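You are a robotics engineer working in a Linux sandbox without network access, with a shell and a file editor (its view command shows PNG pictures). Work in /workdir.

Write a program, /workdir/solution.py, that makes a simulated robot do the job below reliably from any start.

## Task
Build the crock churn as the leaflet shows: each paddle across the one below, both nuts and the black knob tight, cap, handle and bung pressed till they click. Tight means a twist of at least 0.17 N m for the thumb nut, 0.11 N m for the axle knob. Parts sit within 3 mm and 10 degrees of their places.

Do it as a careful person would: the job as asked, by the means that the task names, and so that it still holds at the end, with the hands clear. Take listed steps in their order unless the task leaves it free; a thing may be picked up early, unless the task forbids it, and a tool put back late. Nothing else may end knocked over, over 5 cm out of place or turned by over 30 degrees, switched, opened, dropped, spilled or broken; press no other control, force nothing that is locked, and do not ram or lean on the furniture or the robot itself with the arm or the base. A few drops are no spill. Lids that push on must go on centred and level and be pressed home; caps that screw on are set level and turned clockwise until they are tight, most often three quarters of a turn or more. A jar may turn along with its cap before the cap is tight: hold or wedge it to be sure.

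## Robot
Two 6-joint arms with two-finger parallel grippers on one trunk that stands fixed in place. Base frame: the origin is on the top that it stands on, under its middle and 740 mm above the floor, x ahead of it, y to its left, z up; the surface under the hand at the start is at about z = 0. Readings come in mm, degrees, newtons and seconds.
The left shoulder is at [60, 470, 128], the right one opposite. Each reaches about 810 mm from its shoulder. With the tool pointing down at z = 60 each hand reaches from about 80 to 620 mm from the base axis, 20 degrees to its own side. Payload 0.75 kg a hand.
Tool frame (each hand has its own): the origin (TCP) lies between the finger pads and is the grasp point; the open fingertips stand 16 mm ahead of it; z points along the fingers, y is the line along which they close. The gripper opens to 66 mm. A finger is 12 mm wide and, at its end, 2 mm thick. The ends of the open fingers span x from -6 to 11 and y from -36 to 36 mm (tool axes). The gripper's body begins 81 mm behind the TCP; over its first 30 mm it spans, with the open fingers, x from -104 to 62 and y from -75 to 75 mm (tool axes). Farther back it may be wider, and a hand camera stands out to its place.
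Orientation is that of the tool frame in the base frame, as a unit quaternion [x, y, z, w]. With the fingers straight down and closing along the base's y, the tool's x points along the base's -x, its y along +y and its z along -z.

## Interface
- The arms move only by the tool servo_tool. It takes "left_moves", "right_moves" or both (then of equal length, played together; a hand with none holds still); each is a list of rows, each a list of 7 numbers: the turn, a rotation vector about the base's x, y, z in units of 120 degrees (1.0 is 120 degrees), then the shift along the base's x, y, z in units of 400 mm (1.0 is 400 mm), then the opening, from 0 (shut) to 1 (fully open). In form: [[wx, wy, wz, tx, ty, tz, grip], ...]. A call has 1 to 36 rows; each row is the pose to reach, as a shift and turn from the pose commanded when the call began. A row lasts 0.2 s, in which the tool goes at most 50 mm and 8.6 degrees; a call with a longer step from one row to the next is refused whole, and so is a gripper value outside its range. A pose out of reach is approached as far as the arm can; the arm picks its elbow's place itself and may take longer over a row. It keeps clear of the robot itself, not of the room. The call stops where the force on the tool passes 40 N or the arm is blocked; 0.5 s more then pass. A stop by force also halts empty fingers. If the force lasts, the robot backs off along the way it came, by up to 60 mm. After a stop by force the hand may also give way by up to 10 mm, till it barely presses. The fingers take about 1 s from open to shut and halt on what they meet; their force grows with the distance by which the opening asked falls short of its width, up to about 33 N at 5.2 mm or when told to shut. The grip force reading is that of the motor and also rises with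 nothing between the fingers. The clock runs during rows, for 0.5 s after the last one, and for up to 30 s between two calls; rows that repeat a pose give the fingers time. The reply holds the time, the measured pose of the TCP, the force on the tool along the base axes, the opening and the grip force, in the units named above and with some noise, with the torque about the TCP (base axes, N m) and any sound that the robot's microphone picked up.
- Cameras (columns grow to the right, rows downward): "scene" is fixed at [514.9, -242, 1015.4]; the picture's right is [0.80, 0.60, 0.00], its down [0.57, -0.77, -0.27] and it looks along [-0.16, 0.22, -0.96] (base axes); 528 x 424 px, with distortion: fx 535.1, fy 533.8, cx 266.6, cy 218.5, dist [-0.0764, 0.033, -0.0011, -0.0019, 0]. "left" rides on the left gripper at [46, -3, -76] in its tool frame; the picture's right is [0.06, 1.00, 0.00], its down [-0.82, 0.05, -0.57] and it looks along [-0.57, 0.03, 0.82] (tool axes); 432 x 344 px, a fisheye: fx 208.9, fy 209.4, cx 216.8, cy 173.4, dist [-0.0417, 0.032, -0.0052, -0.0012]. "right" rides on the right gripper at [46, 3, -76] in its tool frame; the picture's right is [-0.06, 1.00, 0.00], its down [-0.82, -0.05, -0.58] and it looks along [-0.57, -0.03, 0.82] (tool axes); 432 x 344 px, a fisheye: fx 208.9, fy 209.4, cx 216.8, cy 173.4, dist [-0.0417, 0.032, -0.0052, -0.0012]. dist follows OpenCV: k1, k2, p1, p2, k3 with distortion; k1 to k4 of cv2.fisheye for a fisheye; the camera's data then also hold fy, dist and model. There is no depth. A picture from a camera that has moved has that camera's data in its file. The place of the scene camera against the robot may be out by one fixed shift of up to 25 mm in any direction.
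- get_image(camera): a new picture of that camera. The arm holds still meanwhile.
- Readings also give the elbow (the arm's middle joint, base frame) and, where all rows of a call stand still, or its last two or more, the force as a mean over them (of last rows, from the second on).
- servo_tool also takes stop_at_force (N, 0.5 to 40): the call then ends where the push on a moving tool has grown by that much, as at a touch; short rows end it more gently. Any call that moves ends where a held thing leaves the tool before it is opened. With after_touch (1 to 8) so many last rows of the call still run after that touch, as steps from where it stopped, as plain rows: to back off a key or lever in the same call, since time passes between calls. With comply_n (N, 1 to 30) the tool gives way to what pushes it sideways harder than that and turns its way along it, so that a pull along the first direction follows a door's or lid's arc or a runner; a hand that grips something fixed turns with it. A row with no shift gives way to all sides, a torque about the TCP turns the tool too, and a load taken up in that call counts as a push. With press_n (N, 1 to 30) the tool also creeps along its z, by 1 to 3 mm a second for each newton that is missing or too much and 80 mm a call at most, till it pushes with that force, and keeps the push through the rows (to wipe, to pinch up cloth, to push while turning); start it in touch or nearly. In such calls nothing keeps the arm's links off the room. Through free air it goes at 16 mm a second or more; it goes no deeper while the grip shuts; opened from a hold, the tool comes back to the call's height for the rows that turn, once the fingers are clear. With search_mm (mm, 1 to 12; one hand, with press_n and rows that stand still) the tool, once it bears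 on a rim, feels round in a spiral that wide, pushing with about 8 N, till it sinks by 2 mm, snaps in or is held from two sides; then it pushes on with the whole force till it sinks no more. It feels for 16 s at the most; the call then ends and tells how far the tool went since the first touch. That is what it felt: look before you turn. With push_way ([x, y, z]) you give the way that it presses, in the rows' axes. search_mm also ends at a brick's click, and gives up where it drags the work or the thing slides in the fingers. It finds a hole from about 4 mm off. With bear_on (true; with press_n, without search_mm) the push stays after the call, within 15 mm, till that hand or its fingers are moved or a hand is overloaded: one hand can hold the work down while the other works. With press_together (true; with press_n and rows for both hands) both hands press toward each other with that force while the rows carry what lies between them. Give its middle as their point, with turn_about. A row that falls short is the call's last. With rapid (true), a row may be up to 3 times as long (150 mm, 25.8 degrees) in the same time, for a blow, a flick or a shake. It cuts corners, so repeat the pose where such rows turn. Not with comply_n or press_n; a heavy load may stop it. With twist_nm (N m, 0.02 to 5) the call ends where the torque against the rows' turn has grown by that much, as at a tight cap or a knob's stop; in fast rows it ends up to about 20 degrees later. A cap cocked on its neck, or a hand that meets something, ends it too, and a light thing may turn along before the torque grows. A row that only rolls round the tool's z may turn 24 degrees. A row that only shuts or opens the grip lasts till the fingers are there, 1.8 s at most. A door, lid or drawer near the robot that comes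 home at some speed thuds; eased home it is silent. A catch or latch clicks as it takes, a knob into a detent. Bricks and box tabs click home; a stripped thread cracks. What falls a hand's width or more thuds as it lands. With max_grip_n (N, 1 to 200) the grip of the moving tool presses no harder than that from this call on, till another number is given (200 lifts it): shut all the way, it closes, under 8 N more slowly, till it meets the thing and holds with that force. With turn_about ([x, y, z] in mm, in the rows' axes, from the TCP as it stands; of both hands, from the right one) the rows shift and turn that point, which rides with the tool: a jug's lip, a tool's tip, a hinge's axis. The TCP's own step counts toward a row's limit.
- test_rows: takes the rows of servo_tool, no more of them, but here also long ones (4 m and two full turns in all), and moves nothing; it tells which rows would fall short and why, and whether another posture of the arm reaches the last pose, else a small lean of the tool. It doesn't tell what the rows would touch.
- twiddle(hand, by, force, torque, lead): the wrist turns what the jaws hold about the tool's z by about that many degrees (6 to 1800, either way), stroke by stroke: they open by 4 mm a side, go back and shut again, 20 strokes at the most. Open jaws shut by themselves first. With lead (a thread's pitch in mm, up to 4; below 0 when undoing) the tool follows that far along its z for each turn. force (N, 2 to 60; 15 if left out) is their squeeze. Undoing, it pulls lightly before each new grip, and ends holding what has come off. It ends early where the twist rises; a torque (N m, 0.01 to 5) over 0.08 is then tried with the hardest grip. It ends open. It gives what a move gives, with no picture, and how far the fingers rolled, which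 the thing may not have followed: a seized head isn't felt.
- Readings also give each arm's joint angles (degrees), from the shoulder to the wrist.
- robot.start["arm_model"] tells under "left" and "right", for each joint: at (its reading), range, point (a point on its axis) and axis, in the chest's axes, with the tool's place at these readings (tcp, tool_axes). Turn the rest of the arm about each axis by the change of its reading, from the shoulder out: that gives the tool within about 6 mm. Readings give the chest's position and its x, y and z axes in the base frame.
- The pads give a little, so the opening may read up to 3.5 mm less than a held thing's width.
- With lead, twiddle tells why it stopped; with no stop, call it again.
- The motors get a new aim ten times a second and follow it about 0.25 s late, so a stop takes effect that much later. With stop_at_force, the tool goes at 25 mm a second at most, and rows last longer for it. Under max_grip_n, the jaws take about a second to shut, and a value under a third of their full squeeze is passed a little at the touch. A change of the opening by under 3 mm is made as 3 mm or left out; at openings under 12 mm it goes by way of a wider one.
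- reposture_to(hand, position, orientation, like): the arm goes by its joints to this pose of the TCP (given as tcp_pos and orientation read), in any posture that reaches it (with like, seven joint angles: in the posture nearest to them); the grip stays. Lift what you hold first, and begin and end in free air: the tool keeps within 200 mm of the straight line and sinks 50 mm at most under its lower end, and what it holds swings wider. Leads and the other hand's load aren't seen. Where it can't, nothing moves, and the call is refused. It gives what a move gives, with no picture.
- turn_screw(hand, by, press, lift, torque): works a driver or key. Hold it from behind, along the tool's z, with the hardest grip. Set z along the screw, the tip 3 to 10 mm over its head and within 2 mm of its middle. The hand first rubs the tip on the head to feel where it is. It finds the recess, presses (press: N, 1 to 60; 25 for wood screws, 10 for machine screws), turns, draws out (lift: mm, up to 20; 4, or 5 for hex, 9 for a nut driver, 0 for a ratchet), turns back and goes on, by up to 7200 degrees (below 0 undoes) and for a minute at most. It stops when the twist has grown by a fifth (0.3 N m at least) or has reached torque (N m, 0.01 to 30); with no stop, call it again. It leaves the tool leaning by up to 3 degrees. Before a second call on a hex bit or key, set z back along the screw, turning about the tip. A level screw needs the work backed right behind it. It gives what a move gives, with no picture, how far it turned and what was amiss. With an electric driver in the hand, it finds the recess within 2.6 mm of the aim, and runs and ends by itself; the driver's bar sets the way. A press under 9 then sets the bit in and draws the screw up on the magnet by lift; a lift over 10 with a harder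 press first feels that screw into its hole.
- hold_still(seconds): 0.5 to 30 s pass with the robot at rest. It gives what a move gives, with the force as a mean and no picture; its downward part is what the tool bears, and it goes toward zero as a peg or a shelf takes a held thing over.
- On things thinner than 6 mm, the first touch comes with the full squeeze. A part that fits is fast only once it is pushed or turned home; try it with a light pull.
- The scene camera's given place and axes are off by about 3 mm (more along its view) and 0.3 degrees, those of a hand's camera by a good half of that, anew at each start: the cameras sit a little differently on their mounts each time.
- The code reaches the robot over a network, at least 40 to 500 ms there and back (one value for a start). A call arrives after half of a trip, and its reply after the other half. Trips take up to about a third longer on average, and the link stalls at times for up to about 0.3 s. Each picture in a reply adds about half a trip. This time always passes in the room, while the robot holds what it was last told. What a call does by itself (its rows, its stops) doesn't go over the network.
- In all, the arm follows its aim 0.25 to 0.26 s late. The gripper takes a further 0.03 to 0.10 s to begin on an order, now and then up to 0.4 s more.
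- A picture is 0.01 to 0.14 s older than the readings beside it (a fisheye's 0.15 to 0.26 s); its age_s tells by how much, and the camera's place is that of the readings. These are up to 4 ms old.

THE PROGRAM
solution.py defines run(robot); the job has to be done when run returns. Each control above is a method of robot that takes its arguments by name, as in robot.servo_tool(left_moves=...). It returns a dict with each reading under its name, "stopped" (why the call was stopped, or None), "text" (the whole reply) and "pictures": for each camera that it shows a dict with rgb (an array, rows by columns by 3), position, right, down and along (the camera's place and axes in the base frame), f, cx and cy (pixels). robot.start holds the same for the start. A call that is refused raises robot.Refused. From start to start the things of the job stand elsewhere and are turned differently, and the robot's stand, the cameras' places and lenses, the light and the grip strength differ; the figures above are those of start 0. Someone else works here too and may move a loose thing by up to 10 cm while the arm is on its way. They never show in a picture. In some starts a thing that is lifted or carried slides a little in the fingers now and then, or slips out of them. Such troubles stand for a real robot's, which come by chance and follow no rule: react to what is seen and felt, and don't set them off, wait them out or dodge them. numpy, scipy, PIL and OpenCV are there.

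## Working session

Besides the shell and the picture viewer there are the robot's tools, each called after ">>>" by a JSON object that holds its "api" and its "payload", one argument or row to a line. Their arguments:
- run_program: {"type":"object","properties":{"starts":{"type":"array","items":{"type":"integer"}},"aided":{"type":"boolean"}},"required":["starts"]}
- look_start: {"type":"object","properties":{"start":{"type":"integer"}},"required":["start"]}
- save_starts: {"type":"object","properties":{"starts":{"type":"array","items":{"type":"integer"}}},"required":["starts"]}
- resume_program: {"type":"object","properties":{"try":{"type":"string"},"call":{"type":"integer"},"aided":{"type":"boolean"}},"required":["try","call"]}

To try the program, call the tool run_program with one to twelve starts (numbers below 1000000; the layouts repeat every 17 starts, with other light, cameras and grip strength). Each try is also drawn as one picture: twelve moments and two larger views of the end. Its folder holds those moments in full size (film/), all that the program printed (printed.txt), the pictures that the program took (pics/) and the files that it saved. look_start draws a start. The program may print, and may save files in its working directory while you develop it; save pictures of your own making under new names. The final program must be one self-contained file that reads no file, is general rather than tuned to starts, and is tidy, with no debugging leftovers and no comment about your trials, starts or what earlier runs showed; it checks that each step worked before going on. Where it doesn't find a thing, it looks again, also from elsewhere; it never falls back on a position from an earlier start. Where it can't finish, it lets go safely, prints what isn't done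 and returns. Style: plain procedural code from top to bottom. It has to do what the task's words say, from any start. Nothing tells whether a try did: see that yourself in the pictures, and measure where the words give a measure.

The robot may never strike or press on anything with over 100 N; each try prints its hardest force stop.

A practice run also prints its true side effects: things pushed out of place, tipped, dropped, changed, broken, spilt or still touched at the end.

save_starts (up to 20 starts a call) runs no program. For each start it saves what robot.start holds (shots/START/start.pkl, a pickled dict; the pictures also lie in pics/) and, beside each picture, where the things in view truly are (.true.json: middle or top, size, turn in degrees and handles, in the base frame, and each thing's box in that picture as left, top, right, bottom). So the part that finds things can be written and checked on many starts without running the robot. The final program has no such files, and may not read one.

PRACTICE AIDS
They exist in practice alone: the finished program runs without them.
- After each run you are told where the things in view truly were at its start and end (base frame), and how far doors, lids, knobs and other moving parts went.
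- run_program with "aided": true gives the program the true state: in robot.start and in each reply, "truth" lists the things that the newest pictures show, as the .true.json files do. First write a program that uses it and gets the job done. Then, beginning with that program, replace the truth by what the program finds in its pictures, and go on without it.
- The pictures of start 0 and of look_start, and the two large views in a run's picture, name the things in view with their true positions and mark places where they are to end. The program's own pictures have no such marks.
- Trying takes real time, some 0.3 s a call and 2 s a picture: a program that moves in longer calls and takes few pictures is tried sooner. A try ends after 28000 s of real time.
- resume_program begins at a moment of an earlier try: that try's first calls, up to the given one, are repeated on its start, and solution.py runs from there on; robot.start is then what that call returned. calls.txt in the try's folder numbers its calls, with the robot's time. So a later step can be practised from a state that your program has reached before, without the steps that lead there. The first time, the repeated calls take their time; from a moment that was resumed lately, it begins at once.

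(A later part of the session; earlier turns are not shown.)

```bash
cd /workdir; cat src/50_plan.py src/60_grasp.py
```

```text
# ---------------------------------------------------------------- planning and moving

PINCH = np.array([2.5, 0, 10])                         # where the pads meet a thing, in the tool's axes
TIP = np.array([3.7, 0, 16])                           # the middle of the shut fingertips
GRIPPER = np.array([(x, y, -81) for x in np.linspace(-104, 62, 9) for y in np.linspace(-1, 1, 7) * (75 if abs(x) < 30 else 42)]
                   + [(x, y, z) for x, z in ((40, -66), (64, -72)) for y in (-22, 0, 22)])


def hand_points(gap):
    """Points on the outside of fingers, gripper and camera, in the tool's axes."""
    cuts = np.array([(16, -1.5, 8.5, 2.5), (-20, -15, 16, 18), (-34, -21, 27, 36), (-55, -29, 27, 42)])
    cuts = np.vstack([np.linspace(a, b, n, endpoint=False) for a, b, n in zip(cuts, cuts[1:], (8, 2, 2))] + [cuts[-1]])
    pts = [(x, s * (gap / 2 + y), z) for z, x0, x1, w in cuts for x in (x0, (x0 + x1) / 2, x1) for y in (1, w) for s in (-1, 1)]
    return np.vstack([pts, GRIPPER])


def bulk(shape):
    return shape.get('bulk') or shape['solids'] + shape.get('unseen', [])


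def distance(solids, P):
    """How far each of the points P is from the solids."""
    out = []
    for s in solids:
        d = P[:, :2] - s['at']
        if 'r' in s:
            r = np.hypot(*d.T)
            side = np.maximum(r - s['r'], s['bore'] - r if s['bore'] else -99)
        else:
            e = np.abs(d) - s['half']
            side = np.hypot(*np.maximum(e, 0).T) + np.minimum(e.max(1), 0)
        over = P[:, 2] - s['z'][1]
        if 'slope' in s:
            over = np.maximum(over, (P[:, 2] - s['slope'] * (d[:, 1] + s['half'][1])) / np.hypot(1, s['slope']))
        out.append(np.hypot(np.maximum(side, 0), np.maximum(over, 0)) + np.minimum(np.maximum(side, over), 0))
    return np.min(out, 0)


def obstacles(but=None, near=None):
    """The solids of all that stands about; with near, only those round that pose that rise over it."""
    world = []
    for thing in S['things']:
        if thing['state'] in ('lying', 'built', 'fixed') and thing is not but:
            W, solids = where(thing), bulk(thing['shape'])
            if near is not None:
                close = norm((W - near)[:2, 3]) < 170 + thing['shape']['size']
                solids = [s for s in solids if close and W[2, 3] + s['z'][1] > near[2, 3] + 1]
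            world += [(solids, inv(W))] if solids else []
    return world


def room(P, world):
    """The least distance from the points P to the obstacles."""
    return min([distance(solids, apply(U, P)).min() for solids, U in world] + [99])


def body_points(thing):
    pts = []
    for s in bulk(thing['shape']):
        edge = ring(s['r'], s['z'][0], *s['at']) if 'r' in s else frame(*s['half'], s['z'][0], *s['at'])
        pts.append(edge[::4, :3])
    return np.vstack(pts)


def link_room(hand, q):
    """How far the links stay from the leaflet."""
    q = q + flex(hand, q)
    elbow, wrist = chain(hand, q)[:2]
    shoulder, tilt = S[hand]['shoulder'], q[1] + .197
    knee = shoulder + 300 * np.array([np.cos(tilt) * np.cos(q[0]), np.cos(tilt) * np.sin(q[0]), np.sin(tilt)])
    side = 35 * np.array([-np.sin(q[0]), np.cos(q[0]), 0])
    P = np.vstack([np.linspace(shoulder, knee, 31)[10:] + i * side for i in (-1, 0, 1)] + [np.linspace(elbow, wrist, 16)])
    return distance(bulk(SHAPES['leaflet']), apply(inv(where(part('leaflet'))), P)).min() - 29


def arm_room(hand, q):
    """How far the arm stays from the leaflet and the robot's post; below zero also where a joint would be near its end."""
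    ends = np.degrees([q[1] - .2, q[2] - .2, q[4] - .2, 2.18 - q[4], 1.9 - abs(q[3]), 2.95 - abs(q[5])]).min()
    if ends < 0:
        return ends
    return min(link_room(hand, q), np.hypot(*apply(pose(*chain(hand, q)[2:]), GRIPPER)[:, :2].T).min() - 36)


def guarded(hand, path):
    """The path, unless it would take the arm into the leaflet."""
    if min(link_room(hand, q) for q in path) < min(-2, link_room(hand, S[hand]['q']) - 2):
        raise Trouble('the %s arm cannot get there past the leaflet' % hand)
    return path


def can_reach(hand, T):
    q = joints(hand, T[:3, 3], T[:3, :3])
    return arm_room(hand, q) > 0


def raised(T, dz):
    return flat(z=dz) @ T


def grasp(shape, jaws, lean):
    """A thing's pose in the tool's axes, with the jaws closing along jaws and the fingers leaning about that line."""
    drop = (16 - PINCH[2]) * np.cos(lean) + (8.5 - PINCH[0]) * abs(np.sin(lean))
    R = pointing(jaws - np.pi / 2, lean)
    return inv(pose(np.r_[shape.get('at', (0, 0)), shape['floor'] + 2 + drop] - R @ PINCH, R))


def go(hand, T, step=40, **how):
    return follow(hand, guarded(hand, line(hand, S[hand]['q'], reading_for(hand, T), step)), **how)


def heading(hand, P):
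    return np.arctan2(*(P - S[hand]['shoulder'])[1::-1])


def pointing(toward, lean):
    """The tool's axes with the fingers down and leaning out that way, its camera on the near side."""
    return about(2, toward) @ about(1, np.pi - lean)


def lifted_clear(hand, T, height=0, points=TIP[None]):
    """T raised till all the points are over the height; leaned and drawn in as far as the arm needs for that."""
    toward = np.r_[(T[:3, 3] - S[hand]['shoulder'])[:2], 0]
    toward /= norm(toward)
    for lean in np.radians([0, 6, 12, 18, 24, 30]):
        U = pose(T[:3, 3], turn(lean * np.cross(toward, UP)) @ T[:3, :3])
        U = raised(U, max(0, height - apply(U, points)[:, 2].min()))
        if can_reach(hand, U):
            break
    return U


def rise(hand, height, step=10):
    go(hand, lifted_clear(hand, raised(tool(hand), height)), step, learn=False)


def travel(hand, T, grip=None):
    """Take the hand to T over everything that stands in between."""
    arm, world, T = S[hand], obstacles(), lifted_clear(hand, T)
    points = hand_points(arm['gap'] if grip is None else max(arm['gap'], 66 * grip))
    if arm['held']:
        points = np.vstack([points, apply(arm['held']['pose'], body_points(arm['held']))])
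    now = tool(hand)
    need = min(18, room(apply(now, points), world) - 2, room(apply(T, points), world) - 2)
    spare = min(16, arm_room(hand, arm['q']), arm_room(hand, reading_for(hand, T))) - 1
    for height in range(0, 260, 20):
        q0, q1 = [reading_for(hand, lifted_clear(hand, U, height, points)) for U in (now, T)]
        across = arc(hand, q0, q1, 40)
        P = np.vstack([apply(tool(hand, q), points) for q in across])
        if (room(P, world) > max(need, min(18, height / 6)) and min(arm_room(hand, q) for q in across) > spare
                and P[:, 2].min() > min(board()[2, 3] + 15, apply(T, points)[:, 2].min() - 1)):
            break
    end = reading_for(hand, T)
    path = across if np.abs(q0 - arm['q']).max() < .01 else line(hand, arm['q'], q0, 30) + across
    if np.abs(end - q1).max() > .01:
        path = path + line(hand, q1, end, 25)
    if arm['lost']:
        if np.abs(q0 - arm['q']).max() > .01:
            follow(hand, line(hand, arm['q'], q0, 30))
        reposture(hand, arm['q'])
        return travel(hand, T, grip)
    if fell_short(follow(hand, guarded(hand, path), grip=grip)):
        raise Trouble('the %s arm was stopped on its way' % hand)
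    if norm((tool(hand) - T)[:3, 3]) > 14:
        reposture(hand, end)


def resting(hand):
    """The readings at which a dip will leave the joints."""
    arm = S[hand]
    return arm['q'].copy() if arm['rest'] is None else arm['aim'] + arm['rest']


def wrist_for(hand, T, point):
    """Readings that put a point of the tool where T has it, with azimuth and bend left as they stand."""
    q, free = resting(hand), [1, 3, 4, 5]

    def miss(q):
        U = tool(hand, q)
        return np.r_[apply(U, point) - apply(T, point), 50 * rotvec(U[:3, :3] @ T[:3, :3].T)[2]]
    for _ in range(3):
        J = np.column_stack([(miss(q + e) - miss(q)) / 1e-5 for e in np.eye(6)[free] * 1e-5])
        q[free] -= np.linalg.solve(J.T @ J + np.eye(4), J.T @ miss(q))
    return q


def lifted(hand, q, height):
    """q with the whole arm swung up about the shoulder by that height."""
    return q + np.eye(6)[1] * height / norm((chain(hand, q)[2] - S[hand]['shoulder'])[:2])


def dip(hand, T, point, height=0., step=3, free=True):
    """Swing the arm about its shoulder till a point of the tool is so high over its place in T. The other joints
    shake loose meanwhile and come to rest at steady offsets from their aims, so this is the finest move there is."""
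    arm = S[hand]
    rest, goal, end = arm['rest'], wrist_for(hand, T, point), arm['q'].copy()
    end[1] = lifted(hand, goal, height)[1]
    reply = follow(hand, arc(hand, arm['q'], end, step), learn=free, shift=(goal - resting(hand)) * (0, 0, 0, 1, 1, 1))
    if not arm['lost']:
        now = arm['q'] - arm['aim']
        arm['rest'] = rest if not free else now if rest is None else .4 * rest + .6 * now
    return reply


def settle(hand, T, point, height, step=10):
    """Stand so high over T that a dip ends there, with the last millimetres left to the wrist."""
    arm = S[hand]
    for _ in range(3):
        goal = lifted(hand, reading_for(hand, T), height + 8)
        if arm['rest'] is None:
            follow(hand, guarded(hand, line(hand, arm['q'], goal, step)))
        elif norm(apart(tool(hand, wrist_for(hand, T, point)), T)[3:]) > np.radians(1.2):
            back = lifted(hand, goal, 8) - (np.sign(goal[0] - arm['q'][0]) * .012, 0, .015, 0, 0, 0)
            follow(hand, [back] * 2 + arc(hand, back, goal, 6))
        else:
            return
        dip(hand, T, point, height)


def lower(hand, T):
    """Dip till the pads are at T, and again where the arm has stuck short of it."""
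    for _ in range(3):
        dip(hand, T, PINCH, step=5)
        if (tool(hand) - T)[2, 3] < 1.8:
            return


def set_jaws(hand, gap, **how):
    send(hand, [S[hand]['aim']], [min(gap / 66, 1.)], **how)


def parking(hand):
    return pose(S[hand]['shoulder'] * (1, 1.05, 0) + (310, 0, 300), about(1, np.pi))


def park(hand):
    if norm((tool(hand) - parking(hand))[:3, 3]) > 40:
        travel(hand, parking(hand))


# ---------------------------------------------------------------- choosing a grasp, taking up and setting down

SLIP = np.array([2, .4, 2, .03, .08, .08])             # how far a thing may sit from where the fingers were set on it


def leans_to(most, step=6):
    return np.radians([0] + [s * a for a in range(step, most + 1, step) for s in (1, -1)])


def pose_cost(hand, T, points, world, lift):
    """What it costs to have the tool at T and to lift it from there; inf where that cannot be."""
    qs = [joints(hand, T[:3, 3] + dz * UP, T[:3, :3]) for dz in (0, lift)]
    spare = min(arm_room(hand, q) for q in qs)
    clear = room(apply(T, points), world) if spare > 0 else 0
    if clear < 2:
        return np.inf
    return np.degrees(np.arccos(min(-T[2, 2], 1))) + 40 / min(clear, 12) + 300 / min(spare + 2, 26) + 2 * qs[0][5] ** 2 + max(0, 45 - np.degrees(qs[0][2])) ** 2 / 25


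def jaws_free(shape, G, gap):
    """How far the fingers stay from the other parts of the thing that they grip."""
    return distance(shape['beside'], apply(inv(G), hand_points(gap)[:60])).min() if 'beside' in shape else 99


def grasp_costs(hand, thing, shape, W, gap, lift, leans, falls=(0,), shove=False):
    """What each grasp of a thing at W costs, by jaws and lean, and how far above W the hand has to stay.
    With shove, the closing fingers may turn the thing."""
    world, points = obstacles(thing, W), hand_points(gap)
    costs = np.full((len(shape['jaws']), len(leans)), np.inf)
    stays = np.zeros(costs.shape)
    for i, j in np.ndindex(costs.shape):
        G = grasp(shape, np.radians(shape['jaws'][i]), leans[j])
        T = W @ inv(G)
        if not can_reach(hand, raised(T, falls[-1])) or apply(inv(G), points)[:, 2].min() < shape['floor'] + 1:
            continue
        shut = jaws_free(shape, G, shape['width'])
        free = jaws_free(shape, G, gap) if shove else shut
        for fall in falls if free > (2 if shove else .3) else ():
            costs[i, j] = pose_cost(hand, raised(T, fall), points, world, lift - fall) + fall / 4 + 12 / (2 + min(free, 6)) + 10 * (shut < 0)
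            stays[i, j] = fall
            if np.isfinite(costs[i, j]):
                break
    return costs, stays


def plan_direct(thing, W, job):
    """The best hand and grasp for taking a thing from W straight to its seat."""
    shape, ways, leans = SHAPES[job['name']], [dict(cost=np.inf)], leans_to(job['lean'])
    jaws = np.array(shape['jaws'])
    turns = jaws[None] - jaws[:, None]
    for hand in HANDS:
        if hand not in job['costs']:
            job['costs'][hand] = grasp_costs(hand, thing, shape, seat(job), shape['width'] + 8, job['clear'] + 22, leans, job['falls'])
        put, stays = job['costs'][hand]
        if np.isfinite(put.min()):
            take = grasp_costs(hand, thing, shape, W, shape['width'] + 18, 45, leans)[0]
            total = take[:, None] + put[None] + np.where(turns % (shape['period'] or 1), np.inf, 0)[..., None]
            i, k, j = np.unravel_index(total.argmin(), total.shape)
            ways.append(dict(cost=total[i, k, j], hand=hand, shape=shape, grasp=grasp(shape, np.radians(jaws[i]), leans[j]),
                             gap=shape['width'] + 18, turn=np.radians(turns[i, k]), fall=stays[k, j]))
    return min(ways, key=lambda way: way['cost'])


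def on_board(W, margin=0):
    return all(np.abs((inv(where(part('board'))) @ W)[:2, 3]) < BOARD - margin)


def arm_length(job, P):
    """How far the places P are from the nearest shoulder whose hand can do the job."""
    return np.min([np.linalg.norm(P - S[h]['shoulder'], axis=-1) + 999 * np.isinf(job['costs'][h][0].min()) for h in HANDS], 0)


def free_spots(thing, job, hand):
    """Places on the board, or on the plate while that lies there, from which a thing is easily brought to its seat."""
    grid = tiles(where(part('board')), BOARD - max(thing['shape']['size'], 35), 5)
    free = np.min([distance(solids, apply(U, grid)) for solids, U in obstacles(thing)], 0) - thing['shape']['size']
    far, spots = np.linalg.norm(grid - S[hand]['shoulder'], axis=1), []
    for k in np.argsort(np.maximum(arm_length(job, grid), 500) + np.maximum(far, 540) - np.minimum(free, 40)):
        if free[k] > 15 and len(spots) < 6 and all(norm(grid[k] - p) > 25 for p in spots):
            spots.append(grid[k])
    plate = part('plate')
    return spots + [apply(where(plate), (x, 0, 10)) for x in (-48, 48) if plate['state'] == 'lying' and plate is not thing]


def plan_spot(thing, job, hand, G):
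    """Where to set down a thing that is held as G, so that it can be taken up well; and what that costs."""
    shape, points, puts = thing['shape'], hand_points(thing['shape']['width'] + 14), []
    for p in free_spots(thing, job, hand):
        world, here = obstacles(thing, pose(p)), []
        for yaw in np.radians(ANY):
            spot = flat(*p, yaw)
            if room(apply(spot, body_points(thing)), world) > 12:
                here.append((pose_cost(hand, spot @ inv(G), points, world, 45), spot))
        puts += sorted(here, key=first)[:3 if shape['period'] else 1]
    puts = [(cost / 3 + min(plan_direct(thing, spot, job)['cost'], arm_length(job, spot[:3, 3])), spot) for cost, spot in puts if np.isfinite(cost)]
    return min(puts + [(np.inf, None)], key=first)


def turned_free(shape, G):
    """A grasp after the closing fingers have turned the thing till they are clear of its other parts."""
    turns = sorted(np.radians(range(-60, 61, 3)), key=abs)
    return next((G @ flat(yaw=a) for a in turns if jaws_free(shape, G @ flat(yaw=a), shape['width']) > 0), G)


def holds(thing):
    """How a thing may be held, with the opening for it, in groups; the later ones are for tight corners."""
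    shape = thing['shape']
    groups = [[(shape, 66 if 'beside' in shape else shape['width'] + 22)], [(shape, shape['width'] + 10)]]
    return groups + [[(dict(shape, **end), end['width'] + 9) for end in shape.get('ends', [])]]


def plan_relay(thing, job):
    """The easiest grasp of a thing by any hand, however it leans, for moving it to a better spot."""
    ways, leans = [dict(cost=np.inf)], leans_to(54, 3)
    for group in holds(thing):
        for (shape, gap), hand in product(group, HANDS):
            take = grasp_costs(hand, thing, shape, where(thing), gap, 45, leans, shove=True)[0]
            i, j = np.unravel_index(take.argmin(), take.shape)
            if np.isfinite(take[i, j]):
                G = grasp(shape, np.radians(shape['jaws'][i]), leans[j])
                cost, spot = plan_spot(thing, job, hand, turned_free(shape, G))
                ways.append(dict(cost=take[i, j] + cost, hand=hand, shape=shape, grasp=G, gap=gap, spot=spot))
        if any(np.isfinite(way['cost']) for way in ways):
            break
    return min(ways, key=lambda way: way['cost'])


def use(hand):
    """Get the other arm out of the way."""
    park(HANDS[1 - HANDS.index(hand)])


def look_at(P, hands=HANDS, least=150):
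    """Take a picture of the place P with a hand's camera, from as near as is safe."""
    ways, world, points = [], obstacles(), hand_points(66)
    for hand, swing, lean, rise in product(hands, np.radians(range(-90, 91, 30)), np.radians([0, 15, 30]), (0, 30, 60, 100)):
        R = pointing(heading(hand, P) + swing, lean)
        sight, eye = R @ (-.34, 0, .94), R @ S[hand]['mount'][:3, 3]
        T = pose(P - eye + sight * (max(least, P[2] + 50) + rise + eye[2] - P[2]) / sight[2], R)
        if can_reach(hand, T) and room(apply(T, points), world) > 15:
            far = np.abs(reading_for(hand, T) - S[hand]['q']).max()
            ways.append((pose_cost(hand, T, points, world, 0) + rise / 3 + 5 * far, hand, T))
    if not ways:
        raise Trouble('no hand can look there')
    _, hand, T = min(ways, key=first)
    use(hand)
    travel(hand, T, grip=1.)
    return dict(look(hand), place=P)


def find_again(thing, hand, radius, span):
    if not see_lying(look(hand), thing, radius, span):
        raise Trouble('the %s is not where it was' % thing['name'])


def mind_held(view, thing, spread):
    if see_held(view, thing, spread) < GOOD:
        raise Trouble('the %s cannot be made out in the fingers' % thing['name'])


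def take_up(thing, way):
    """Take a thing up; false if it turns out to lie otherwise than the grasp was planned for."""
    hand, shape, G, planned = way['hand'], way['shape'], way['grasp'], where(thing)
    arm, clear = S[hand], shape['top'] + 3 - shape['floor']
    use(hand)
    travel(hand, raised(planned @ inv(G), max(45, clear + 15)), grip=way['gap'] / 66)
    find_again(thing, hand, 25, 180 if shape['size'] < 40 else 20)
    moved = apart(planned, where(thing))
    if norm(moved[:2]) > 15 or abs(moved[5]) > np.radians(10):
        return False
    settle(hand, where(thing) @ inv(G), PINCH, clear, 15)
    find_again(thing, hand, 6, 6)
    for stand in S['things']:
        if stand['name'] == STANDS.get(thing['name']) and norm((where(stand) - where(thing))[:3, 3]) < 30:
            stand['pose'] = thing['pose']
    T = where(thing) @ inv(G)
    settle(hand, T, PINCH, clear)
    lower(hand, T)
    G = inv(tool(hand)) @ where(thing)
    set_jaws(hand, 0)
    if abs(arm['gap'] + 1.5 - shape['width']) > 4:
        raise Trouble('the fingers missed the %s' % thing['name'])
    G[1, 3] -= apply(G, np.r_[shape.get('at', (0, 0)), shape['floor'] + 8])[1]
    thing.update(state='held', hand=hand, shape=shape, origin=where(thing), pose=turned_free(shape, G))
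    arm['held'] = thing
    go(hand, lifted_clear(hand, raised(T, 30)), 10)
    mind_held(look(hand), thing, SLIP)
    return True


def let_go(thing, state, W, gap):
    hand = thing['hand']
    set_jaws(hand, gap)
    S[hand]['held'] = None
    thing.update(state=state, shape=SHAPES[thing['name']], pose=inv(base() if state == 'built' else board()) @ W)


def set_down(thing, job, spot):
    """Lay a held thing where it is best taken up again; failing that, on the given spot."""
    hand = thing['hand']
    if norm((where(thing) - seat(job))[:2, 3]) < 20 and height_of(thing, job) < job['clear'] + 15:
        rise(hand, job['clear'] + 20 - height_of(thing, job), 8)
    cost, best = plan_spot(thing, job, hand, thing['pose'])
    spot = best if np.isfinite(cost) and thing['name'] != 'shaft' else spot
    travel(hand, raised(spot, 25) @ inv(thing['pose']))
    see_held(look(hand), thing, SLIP)
    go(hand, raised(spot, 4) @ inv(thing['pose']), 10)
    go(hand, raised(spot, -3) @ inv(thing['pose']), 3, learn=False)
    W = where(thing)
    let_go(thing, 'lying', flat(W[0, 3], W[1, 3], spot[2, 3], yaw_of(W)), thing['shape']['width'] + 14)
    rise(hand, 40, 12)
```

```bash
cd /workdir; cat src/65_survey.py src/80_run.py
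```

```text
# ---------------------------------------------------------------- finding everything

SURE = .5                                              # the score from which a thing counts as found


def new_thing(name, T, state='lying'):
    return dict(name=name, shape=SHAPES[name], pose=T, state=state)


def upright(T, z):
    return flat(T[0, 3], T[1, 3], z, yaw_of(T))


def unfold():
    """From the start, with nothing known yet: raise the hands and swing them out to the sides."""
    for hand in HANDS:
        reposture(hand, S[hand]['q'])
        high = lifted(hand, S[hand]['q'], 340 - tool(hand)[2, 3])
        follow(hand, arc(hand, S[hand]['q'], high, 40) + arc(hand, high, reading_for(hand, parking(hand)), 40))


def likeliest(view, shape, W, half, span, most):
    """The best matches of an upright shape in a rectangle round W, turned by up to span degrees from it."""
    C, yaws = camera(view), yaws_near(shape, yaw_of(W), span)
    radius = min(max(norm((C - W)[:3, 3]) / (20 if shape['face'] > 22 else 9), 30), max(half))
    found = [match for P in tiles(W, half, radius / 1.2) for match in search(view, C, shape, flat(*P), radius, yaws)]
    best = []
    for _, T in sorted(found, key=first, reverse=True):
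        if len(best) < most and all(norm((T - U)[:3, 3]) > 6 for U in best):
            best.append(T)
    return best


def find_crock(view):
    def tried(T):
        S['x'][SLOT['churn']:][:3] = T[0, 3], T[1, 3], yaw_of(T)
        return measure(view, part('crock'), FIXED, learn=False)[1]
    tried(max(likeliest(view, SHAPES['crock'], board() @ flat(380), (260, 330), 90, 6), key=tried, default=base()))
    return measure(view, part('crock'), FIXED)[1] > SURE


def find_fixture(view, thing, guesses, half, span):
    """Find the board or the leaflet near one of the guesses; true if it was found."""
    def tried(T):
        return measure(view, dict(thing, pose=inv(board()) @ T), np.array([20, 20, .3, .002, .002, .05]), learn=False)[::-1]
    found = [tried(T) for W in guesses for T in likeliest(view, thing['shape'], W, half, span, 8)]
    score, T = max(found + [(SURE, None)], key=first)
    if score > SURE:
        thing['pose'] = upright(T, thing['pose'][2, 3])
    return score > SURE


def find_ground(view):
    """Find the crock, the board under it and the leaflet beside it, which tells the churn's back from its front."""
    if not (find_crock(view) and find_fixture(view, part('board'), [base()], (120, 120), 12)):
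        return False
    sides = [base() @ flat(yaw=a) @ flat(0, 240, -10) for a in (0, np.pi)]
    facing = [W for W in sides if (inv(W) @ camera(view))[:3, 3] @ (0, -.87, .5) > 300]
    if not find_fixture(view, part('leaflet'), facing, (130, 70), 14):
        return False
    S['x'][SLOT['churn'] + 2] += np.pi * (abs(wrap(yaw_of(where(part('leaflet'))) - yaw_of(base()))) > np.pi / 2)
    return True


def calibrate(hand):
    """Learn anew how an arm truly stands, from the churn as its camera sees it."""
    mark, i = S['landmark'], SLOT[hand] + np.arange(9)
    S['cov'][i, i] += ARM_DOUBT ** 2
    for least, enough in ((150, .62), (230, .55), (190, .47)):
        view, W = look_over(apply(base(), 84 * UP), [hand], least), where(mark)
        guesses = [T for dz in range(-24, 25, 8)
                   for _, T in search(view, camera(view), mark['shape'], raised(W, dz), 40, yaws_near(mark['shape'], yaw_of(W), 12), 2)]
        score, guess = max([(measure(view, mark, FIXED, T, learn=False)[1], T) for T in guesses] + [(0, W)], key=first)
        if score > enough:
            return measure(view, mark, FIXED, guess)
    raise Trouble('the churn cannot be made out from the %s hand' % hand)


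def get_bearings(start):
    """Find the ground plan in the scene camera, then bring that and both hands to terms on the crock."""
    S['things'] = [new_thing('crock', flat(), 'built'), new_thing('board', flat(), 'fixed'), new_thing('leaflet', flat(z=-10), 'fixed')]
    S['landmark'] = part('crock')
    start_filter(start)
    unfold()
    for reply in (None, start):
        start_filter(start)
        view = look('scene', reply)
        if find_ground(view):
            break
    else:
        raise Trouble('the crock and the leaflet cannot be found')
    for hand in sorted(HANDS, key=lambda hand: -norm(S[hand]['shoulder'] - where(part('leaflet'))[:3, 3])):
        fixtures = [(thing, inv(camera(view)) @ where(thing)) for thing in (part('board'), part('leaflet'))]
        calibrate(hand)
        see_landmark(view)
        for thing, T in fixtures:
            find_fixture(view, thing, [upright(camera(view) @ T, where(thing)[2, 3])], (25, 25), 2)
    S['stood'] = base()


def look_over(P, hands=HANDS, least=150):
    """Look at a place, keeping over anything that may stand on the board."""
    S['things'].append(new_thing('headroom', part('board')['pose'], 'fixed'))
    try:
        return look_at(P, hands, least)
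    finally:
        S['things'].pop()


def off_tint(view, shape, T):
    """By how much the colours of a thing's top, at T in the camera's axes, miss those of its kind."""
    if 'tint' not in shape:
        return 0
    if 'ground' not in view:
        uv = pixels(view, apply(inv(camera(view)), tiles(where(part('board')), BOARD - 10, 6)))
        view['ground'] = np.median(sample(view['image'], uv[sample(view['clear'], uv, cv2.INTER_NEAREST) > 0]), 0)
    P = np.vstack([shape['top'] * UP, ring(.55 * shape['size'], shape['top'])[:, :3]])
    top = np.log((sample(view['image'], pixels(view, apply(T, P))) + 8) / (view['ground'] + 8))
    r, g, b = np.median(top[1:], 0)
    tint = np.array([(r + g + b) / 3, r - g, g - b, top[0].mean() - (r + g + b) / 3])
    return min(2 * np.abs(tint - np.clip(tint, *shape['tint'])).sum(), .4)


def judged(views, name, W):
    """A thing supposed at W, scored and placed by the three views that show that place best."""
    W = W if on_board(W) else upright(W, board()[2, 3] - 10)
    thing, shape = new_thing(name, inv(board()) @ W), SHAPES[name]

    def worth(view):
        return (view['f'] / norm((camera(view) - W)[:3, 3])) ** 2 * max(in_sight(view, thing, W) - .6, 1e-6)
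    marks = []
    for weight, view in sorted(((worth(view), view) for view in views), key=first, reverse=True)[:3]:
        C = camera(view)
        for _, U in search(view, C, shape, W, 14, yaws_near(shape, yaw_of(W), 180 if shape['size'] < 40 else 6), 1):
            T, _, score = fit(view, shape, inv(C) @ U, LOOSE + (0, 0, 2, .01, .01, 0), hiders(view, thing))
            marks.append((weight, score - off_tint(view, shape, T) - .015 * max(abs((C @ T - W)[2, 3]) - 4, 0), C @ T))
    score = sum(weight * score for weight, score, _ in marks) / (sum(map(first, marks)) + 1e-3) - .12 * (not on_board(W))
    return dict(thing, score=score, pose=upright(marks[0][2] if marks else W, thing['pose'][2, 3]))


def stands_free(thing):
    """Whether a thing could stand there: outside the crock, in nothing but its own stand, and not in the air."""
    stand = next((t for t in S['things'] if t['name'] == STANDS.get(thing['name'])), None)
    W, world = where(thing), obstacles(stand)
    P = apply(W, np.vstack([body_points(thing), (0, 0, 0)]) * (.8, .8, 0))
    if thing['pose'][2, 3] > 15:
        return room(P + 4 * UP, world) > -1 and room(P[-1:] - 4 * UP, world) < 0
    return room(P + 4 * UP, world) > -1 and norm((W - base())[:2, 3]) > 60


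def proposals(view, name, count):
    """Where a view suggests things of a kind: on the board, and on the plate or, for that itself, on its rack."""
    W = where(part('board'))
    areas = [(W, BOARD + 30)] if view['name'] == 'scene' else [(upright(pose(view['place']), W[2, 3]), (130, 130))]
    if name == 'plate':
        areas += [(raised(W, 12), half) for W, half in areas]
    else:
        areas += [(raised(where(t), 10), (80, 56)) for t in S['things'] if t['name'] == 'plate']
    return [T for W, half in areas for T in likeliest(view, SHAPES[name], W, half, 180, count + (4 if view['name'] == 'scene' else 1))]


def take_stock(views, wanted):
    """Find the wanted things, the large ones first. The scene camera proposes, and where that fails the hands do."""
    def missing(name):
        return wanted.count(name) - len(lying(name))
    S['things'] = [t for t in S['things'] if t['state'] != 'lying']
    for kinds in (['plate'], ['wheel'], ['paddle'], ['shaft'], [name for name in SHAPES if 'tint' in SHAPES[name]]):
        found = []
        for sources, enough in ((views[:1], SURE + .06), (views[1:], SURE - .04)):
            found += [judged(views, name, W) for name in kinds if missing(name)
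                      for view in sources for W in proposals(view, name, missing(name))]
            for thing in sorted(found, key=lambda t: -t['score']):
                if thing['score'] > enough and missing(thing['name']) and stands_free(thing):
                    S['things'].append(thing)


def survey(todo):
    """Find the parts for the jobs still to do: from afar with the arms out of the way, then from close above."""
    for hand in HANDS:
        park(hand)
    views = [look('scene')]
    see_landmark(views[0])
    for P in sorted(tiles(where(part('board')), BOARD, 100), key=lambda P: P[1]):
        try:
            views.append(look_over(P))
        except Trouble as trouble:
            print('Passing over a part of the board: %s.' % trouble)
    take_stock(views, [job['name'] for job in todo])
    for job in todo:
        job['costs'] = {}
    for name, stand in STANDS.items():
        if lying(name) and all(t['name'] != stand for t in S['things']):
            S['things'].append(new_thing(stand, part(name)['pose'], 'fixed'))


# ---------------------------------------------------------------- the whole job, and what to do when a step fails

def free_hands(job):
    """Put down or let go of what the hands have, and lift them clear."""
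    for hand in HANDS:
        arm, thing = S[hand], S[hand]['held']
        if thing and grips_it(hand):
            set_down(thing, job, thing['origin'])
        elif thing:
            arm['held'], thing['state'] = None, 'lying'
        if tool(hand)[2, 3] < 220:
            set_jaws(hand, max(arm['gap'], SHAPES[job['name']]['width'] + 10) * (arm['gap'] > 3), max_grip_n=200)
            rise(hand, 45)


def look_at_seat(job):
    """The best match of the part on its seat, at any height, with its score."""
    home = as_built(job)
    view = inspect(home, HANDS, 190)
    things = [dict(home, pose=raised(home['pose'], height)) for height in np.arange(0, job['entry'] + 5, 5)]
    return max(((see_built(view, thing, np.array([1.5, 1.5, 2.5, .05, .05, .15])), thing) for thing in things), key=first)


def recover(job, todo, doubt_arms):
    """After trouble, find out where the part has got to: onto its seat, or somewhere on the board."""
    thing = job['thing'] or {}
    hand = thing.get('hand')
    was_held = thing.get('state') == 'held' and grips_it(hand)
    if was_held and thing['name'] == 'shaft':
        return rise(hand, 20)
    free_hands(job)
    if doubt_arms:
        for side in HANDS:
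            calibrate(side)
    if was_held or not thing:
        return
    thing['state'] = 'lying'
    S['things'] = [t for t in S['things'] if t is not thing]
    score, found = look_at_seat(job) if hand else (0, None)
    if score < SURE + .15:
        survey(todo)
        others = lying(job['name'])
        if score < GOOD or len(others) == [j['name'] for j in todo].count(job['name']) and min(t['score'] for t in others) > score:
            job['finished'] = False
            return
    job['thing'] = dict(found, hand=hand)
    S['things'].append(job['thing'])
    resumable = job['finish'] in (screw_home, press_home) and is_home(found, job, job['level'] + 2)
    if not is_home(found, job):
        job['finished'] = False
    if not (resumable or is_home(found, job)):
        job['thing'].update(state='lying', pose=inv(board()) @ upright(where(found), where(found)[2, 3]))


def put_in(job, todo):
    """Fetch a job's part, put it in and check it; a part that is on its seat already is only finished."""
    if job['thing'] is None or job['thing']['state'] == 'lying':
        if not lying(job['name']):
            survey(todo)
        if not lying(job['name']):
            raise Trouble('the %s cannot be found' % job['name'])
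        if job['name'] == 'nut':
            find_stud(job)
        fetch(job)
    thing = job['thing']
    if thing['state'] == 'held':
        engage(thing, job)
    if not job['finished'] and (thing['state'] == 'held' or job['finish'] in (screw_home, press_home)):
        job['finish'](thing, job)
    job['finished'] = True
    check(thing, job)


def insist(job, todo):
    """Do a job, with a few fresh tries after trouble; true if it is done."""
    for attempt in range(8):
        try:
            if attempt:
                recover(job, todo, attempt == 3)
            put_in(job, todo)
            return True
        except (Trouble, S['robot'].Refused) as trouble:
            print('Trouble with the %s: %s.' % (job['name'], trouble))
    return False


def withdraw(job):
    """Leave the hands empty and clear. What cannot be put back is lowered where it is till it touches."""
    try:
        free_hands(job)
    except (Trouble, S['robot'].Refused):
        for hand in HANDS:
            thing, S[hand]['held'] = S[hand]['held'], None
            if thing:
                go(hand, raised(tool(hand), (board() - where(thing))[2, 3]), 8, learn=False, stop_at_force=20)
                let_go(thing, 'lying', where(thing), 66)
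                rise(hand, 60)


def run(robot):
    S.clear()
    S['robot'], todo = robot, jobs()
    for hand in HANDS:
        new_arm(robot.start, hand)
    note(robot.start)
    try:
        get_bearings(robot.start)
        while todo and insist(todo[0], todo):
            todo.pop(0)
        if todo:
            withdraw(todo[0])
        for hand in HANDS:
            park(hand)
    except (Trouble, robot.Refused) as trouble:
        print('Stopped: %s.' % trouble)
    print('Not done: %s.' % ', '.join(job['name'] for job in todo) if todo else 'The churn is built.')
```

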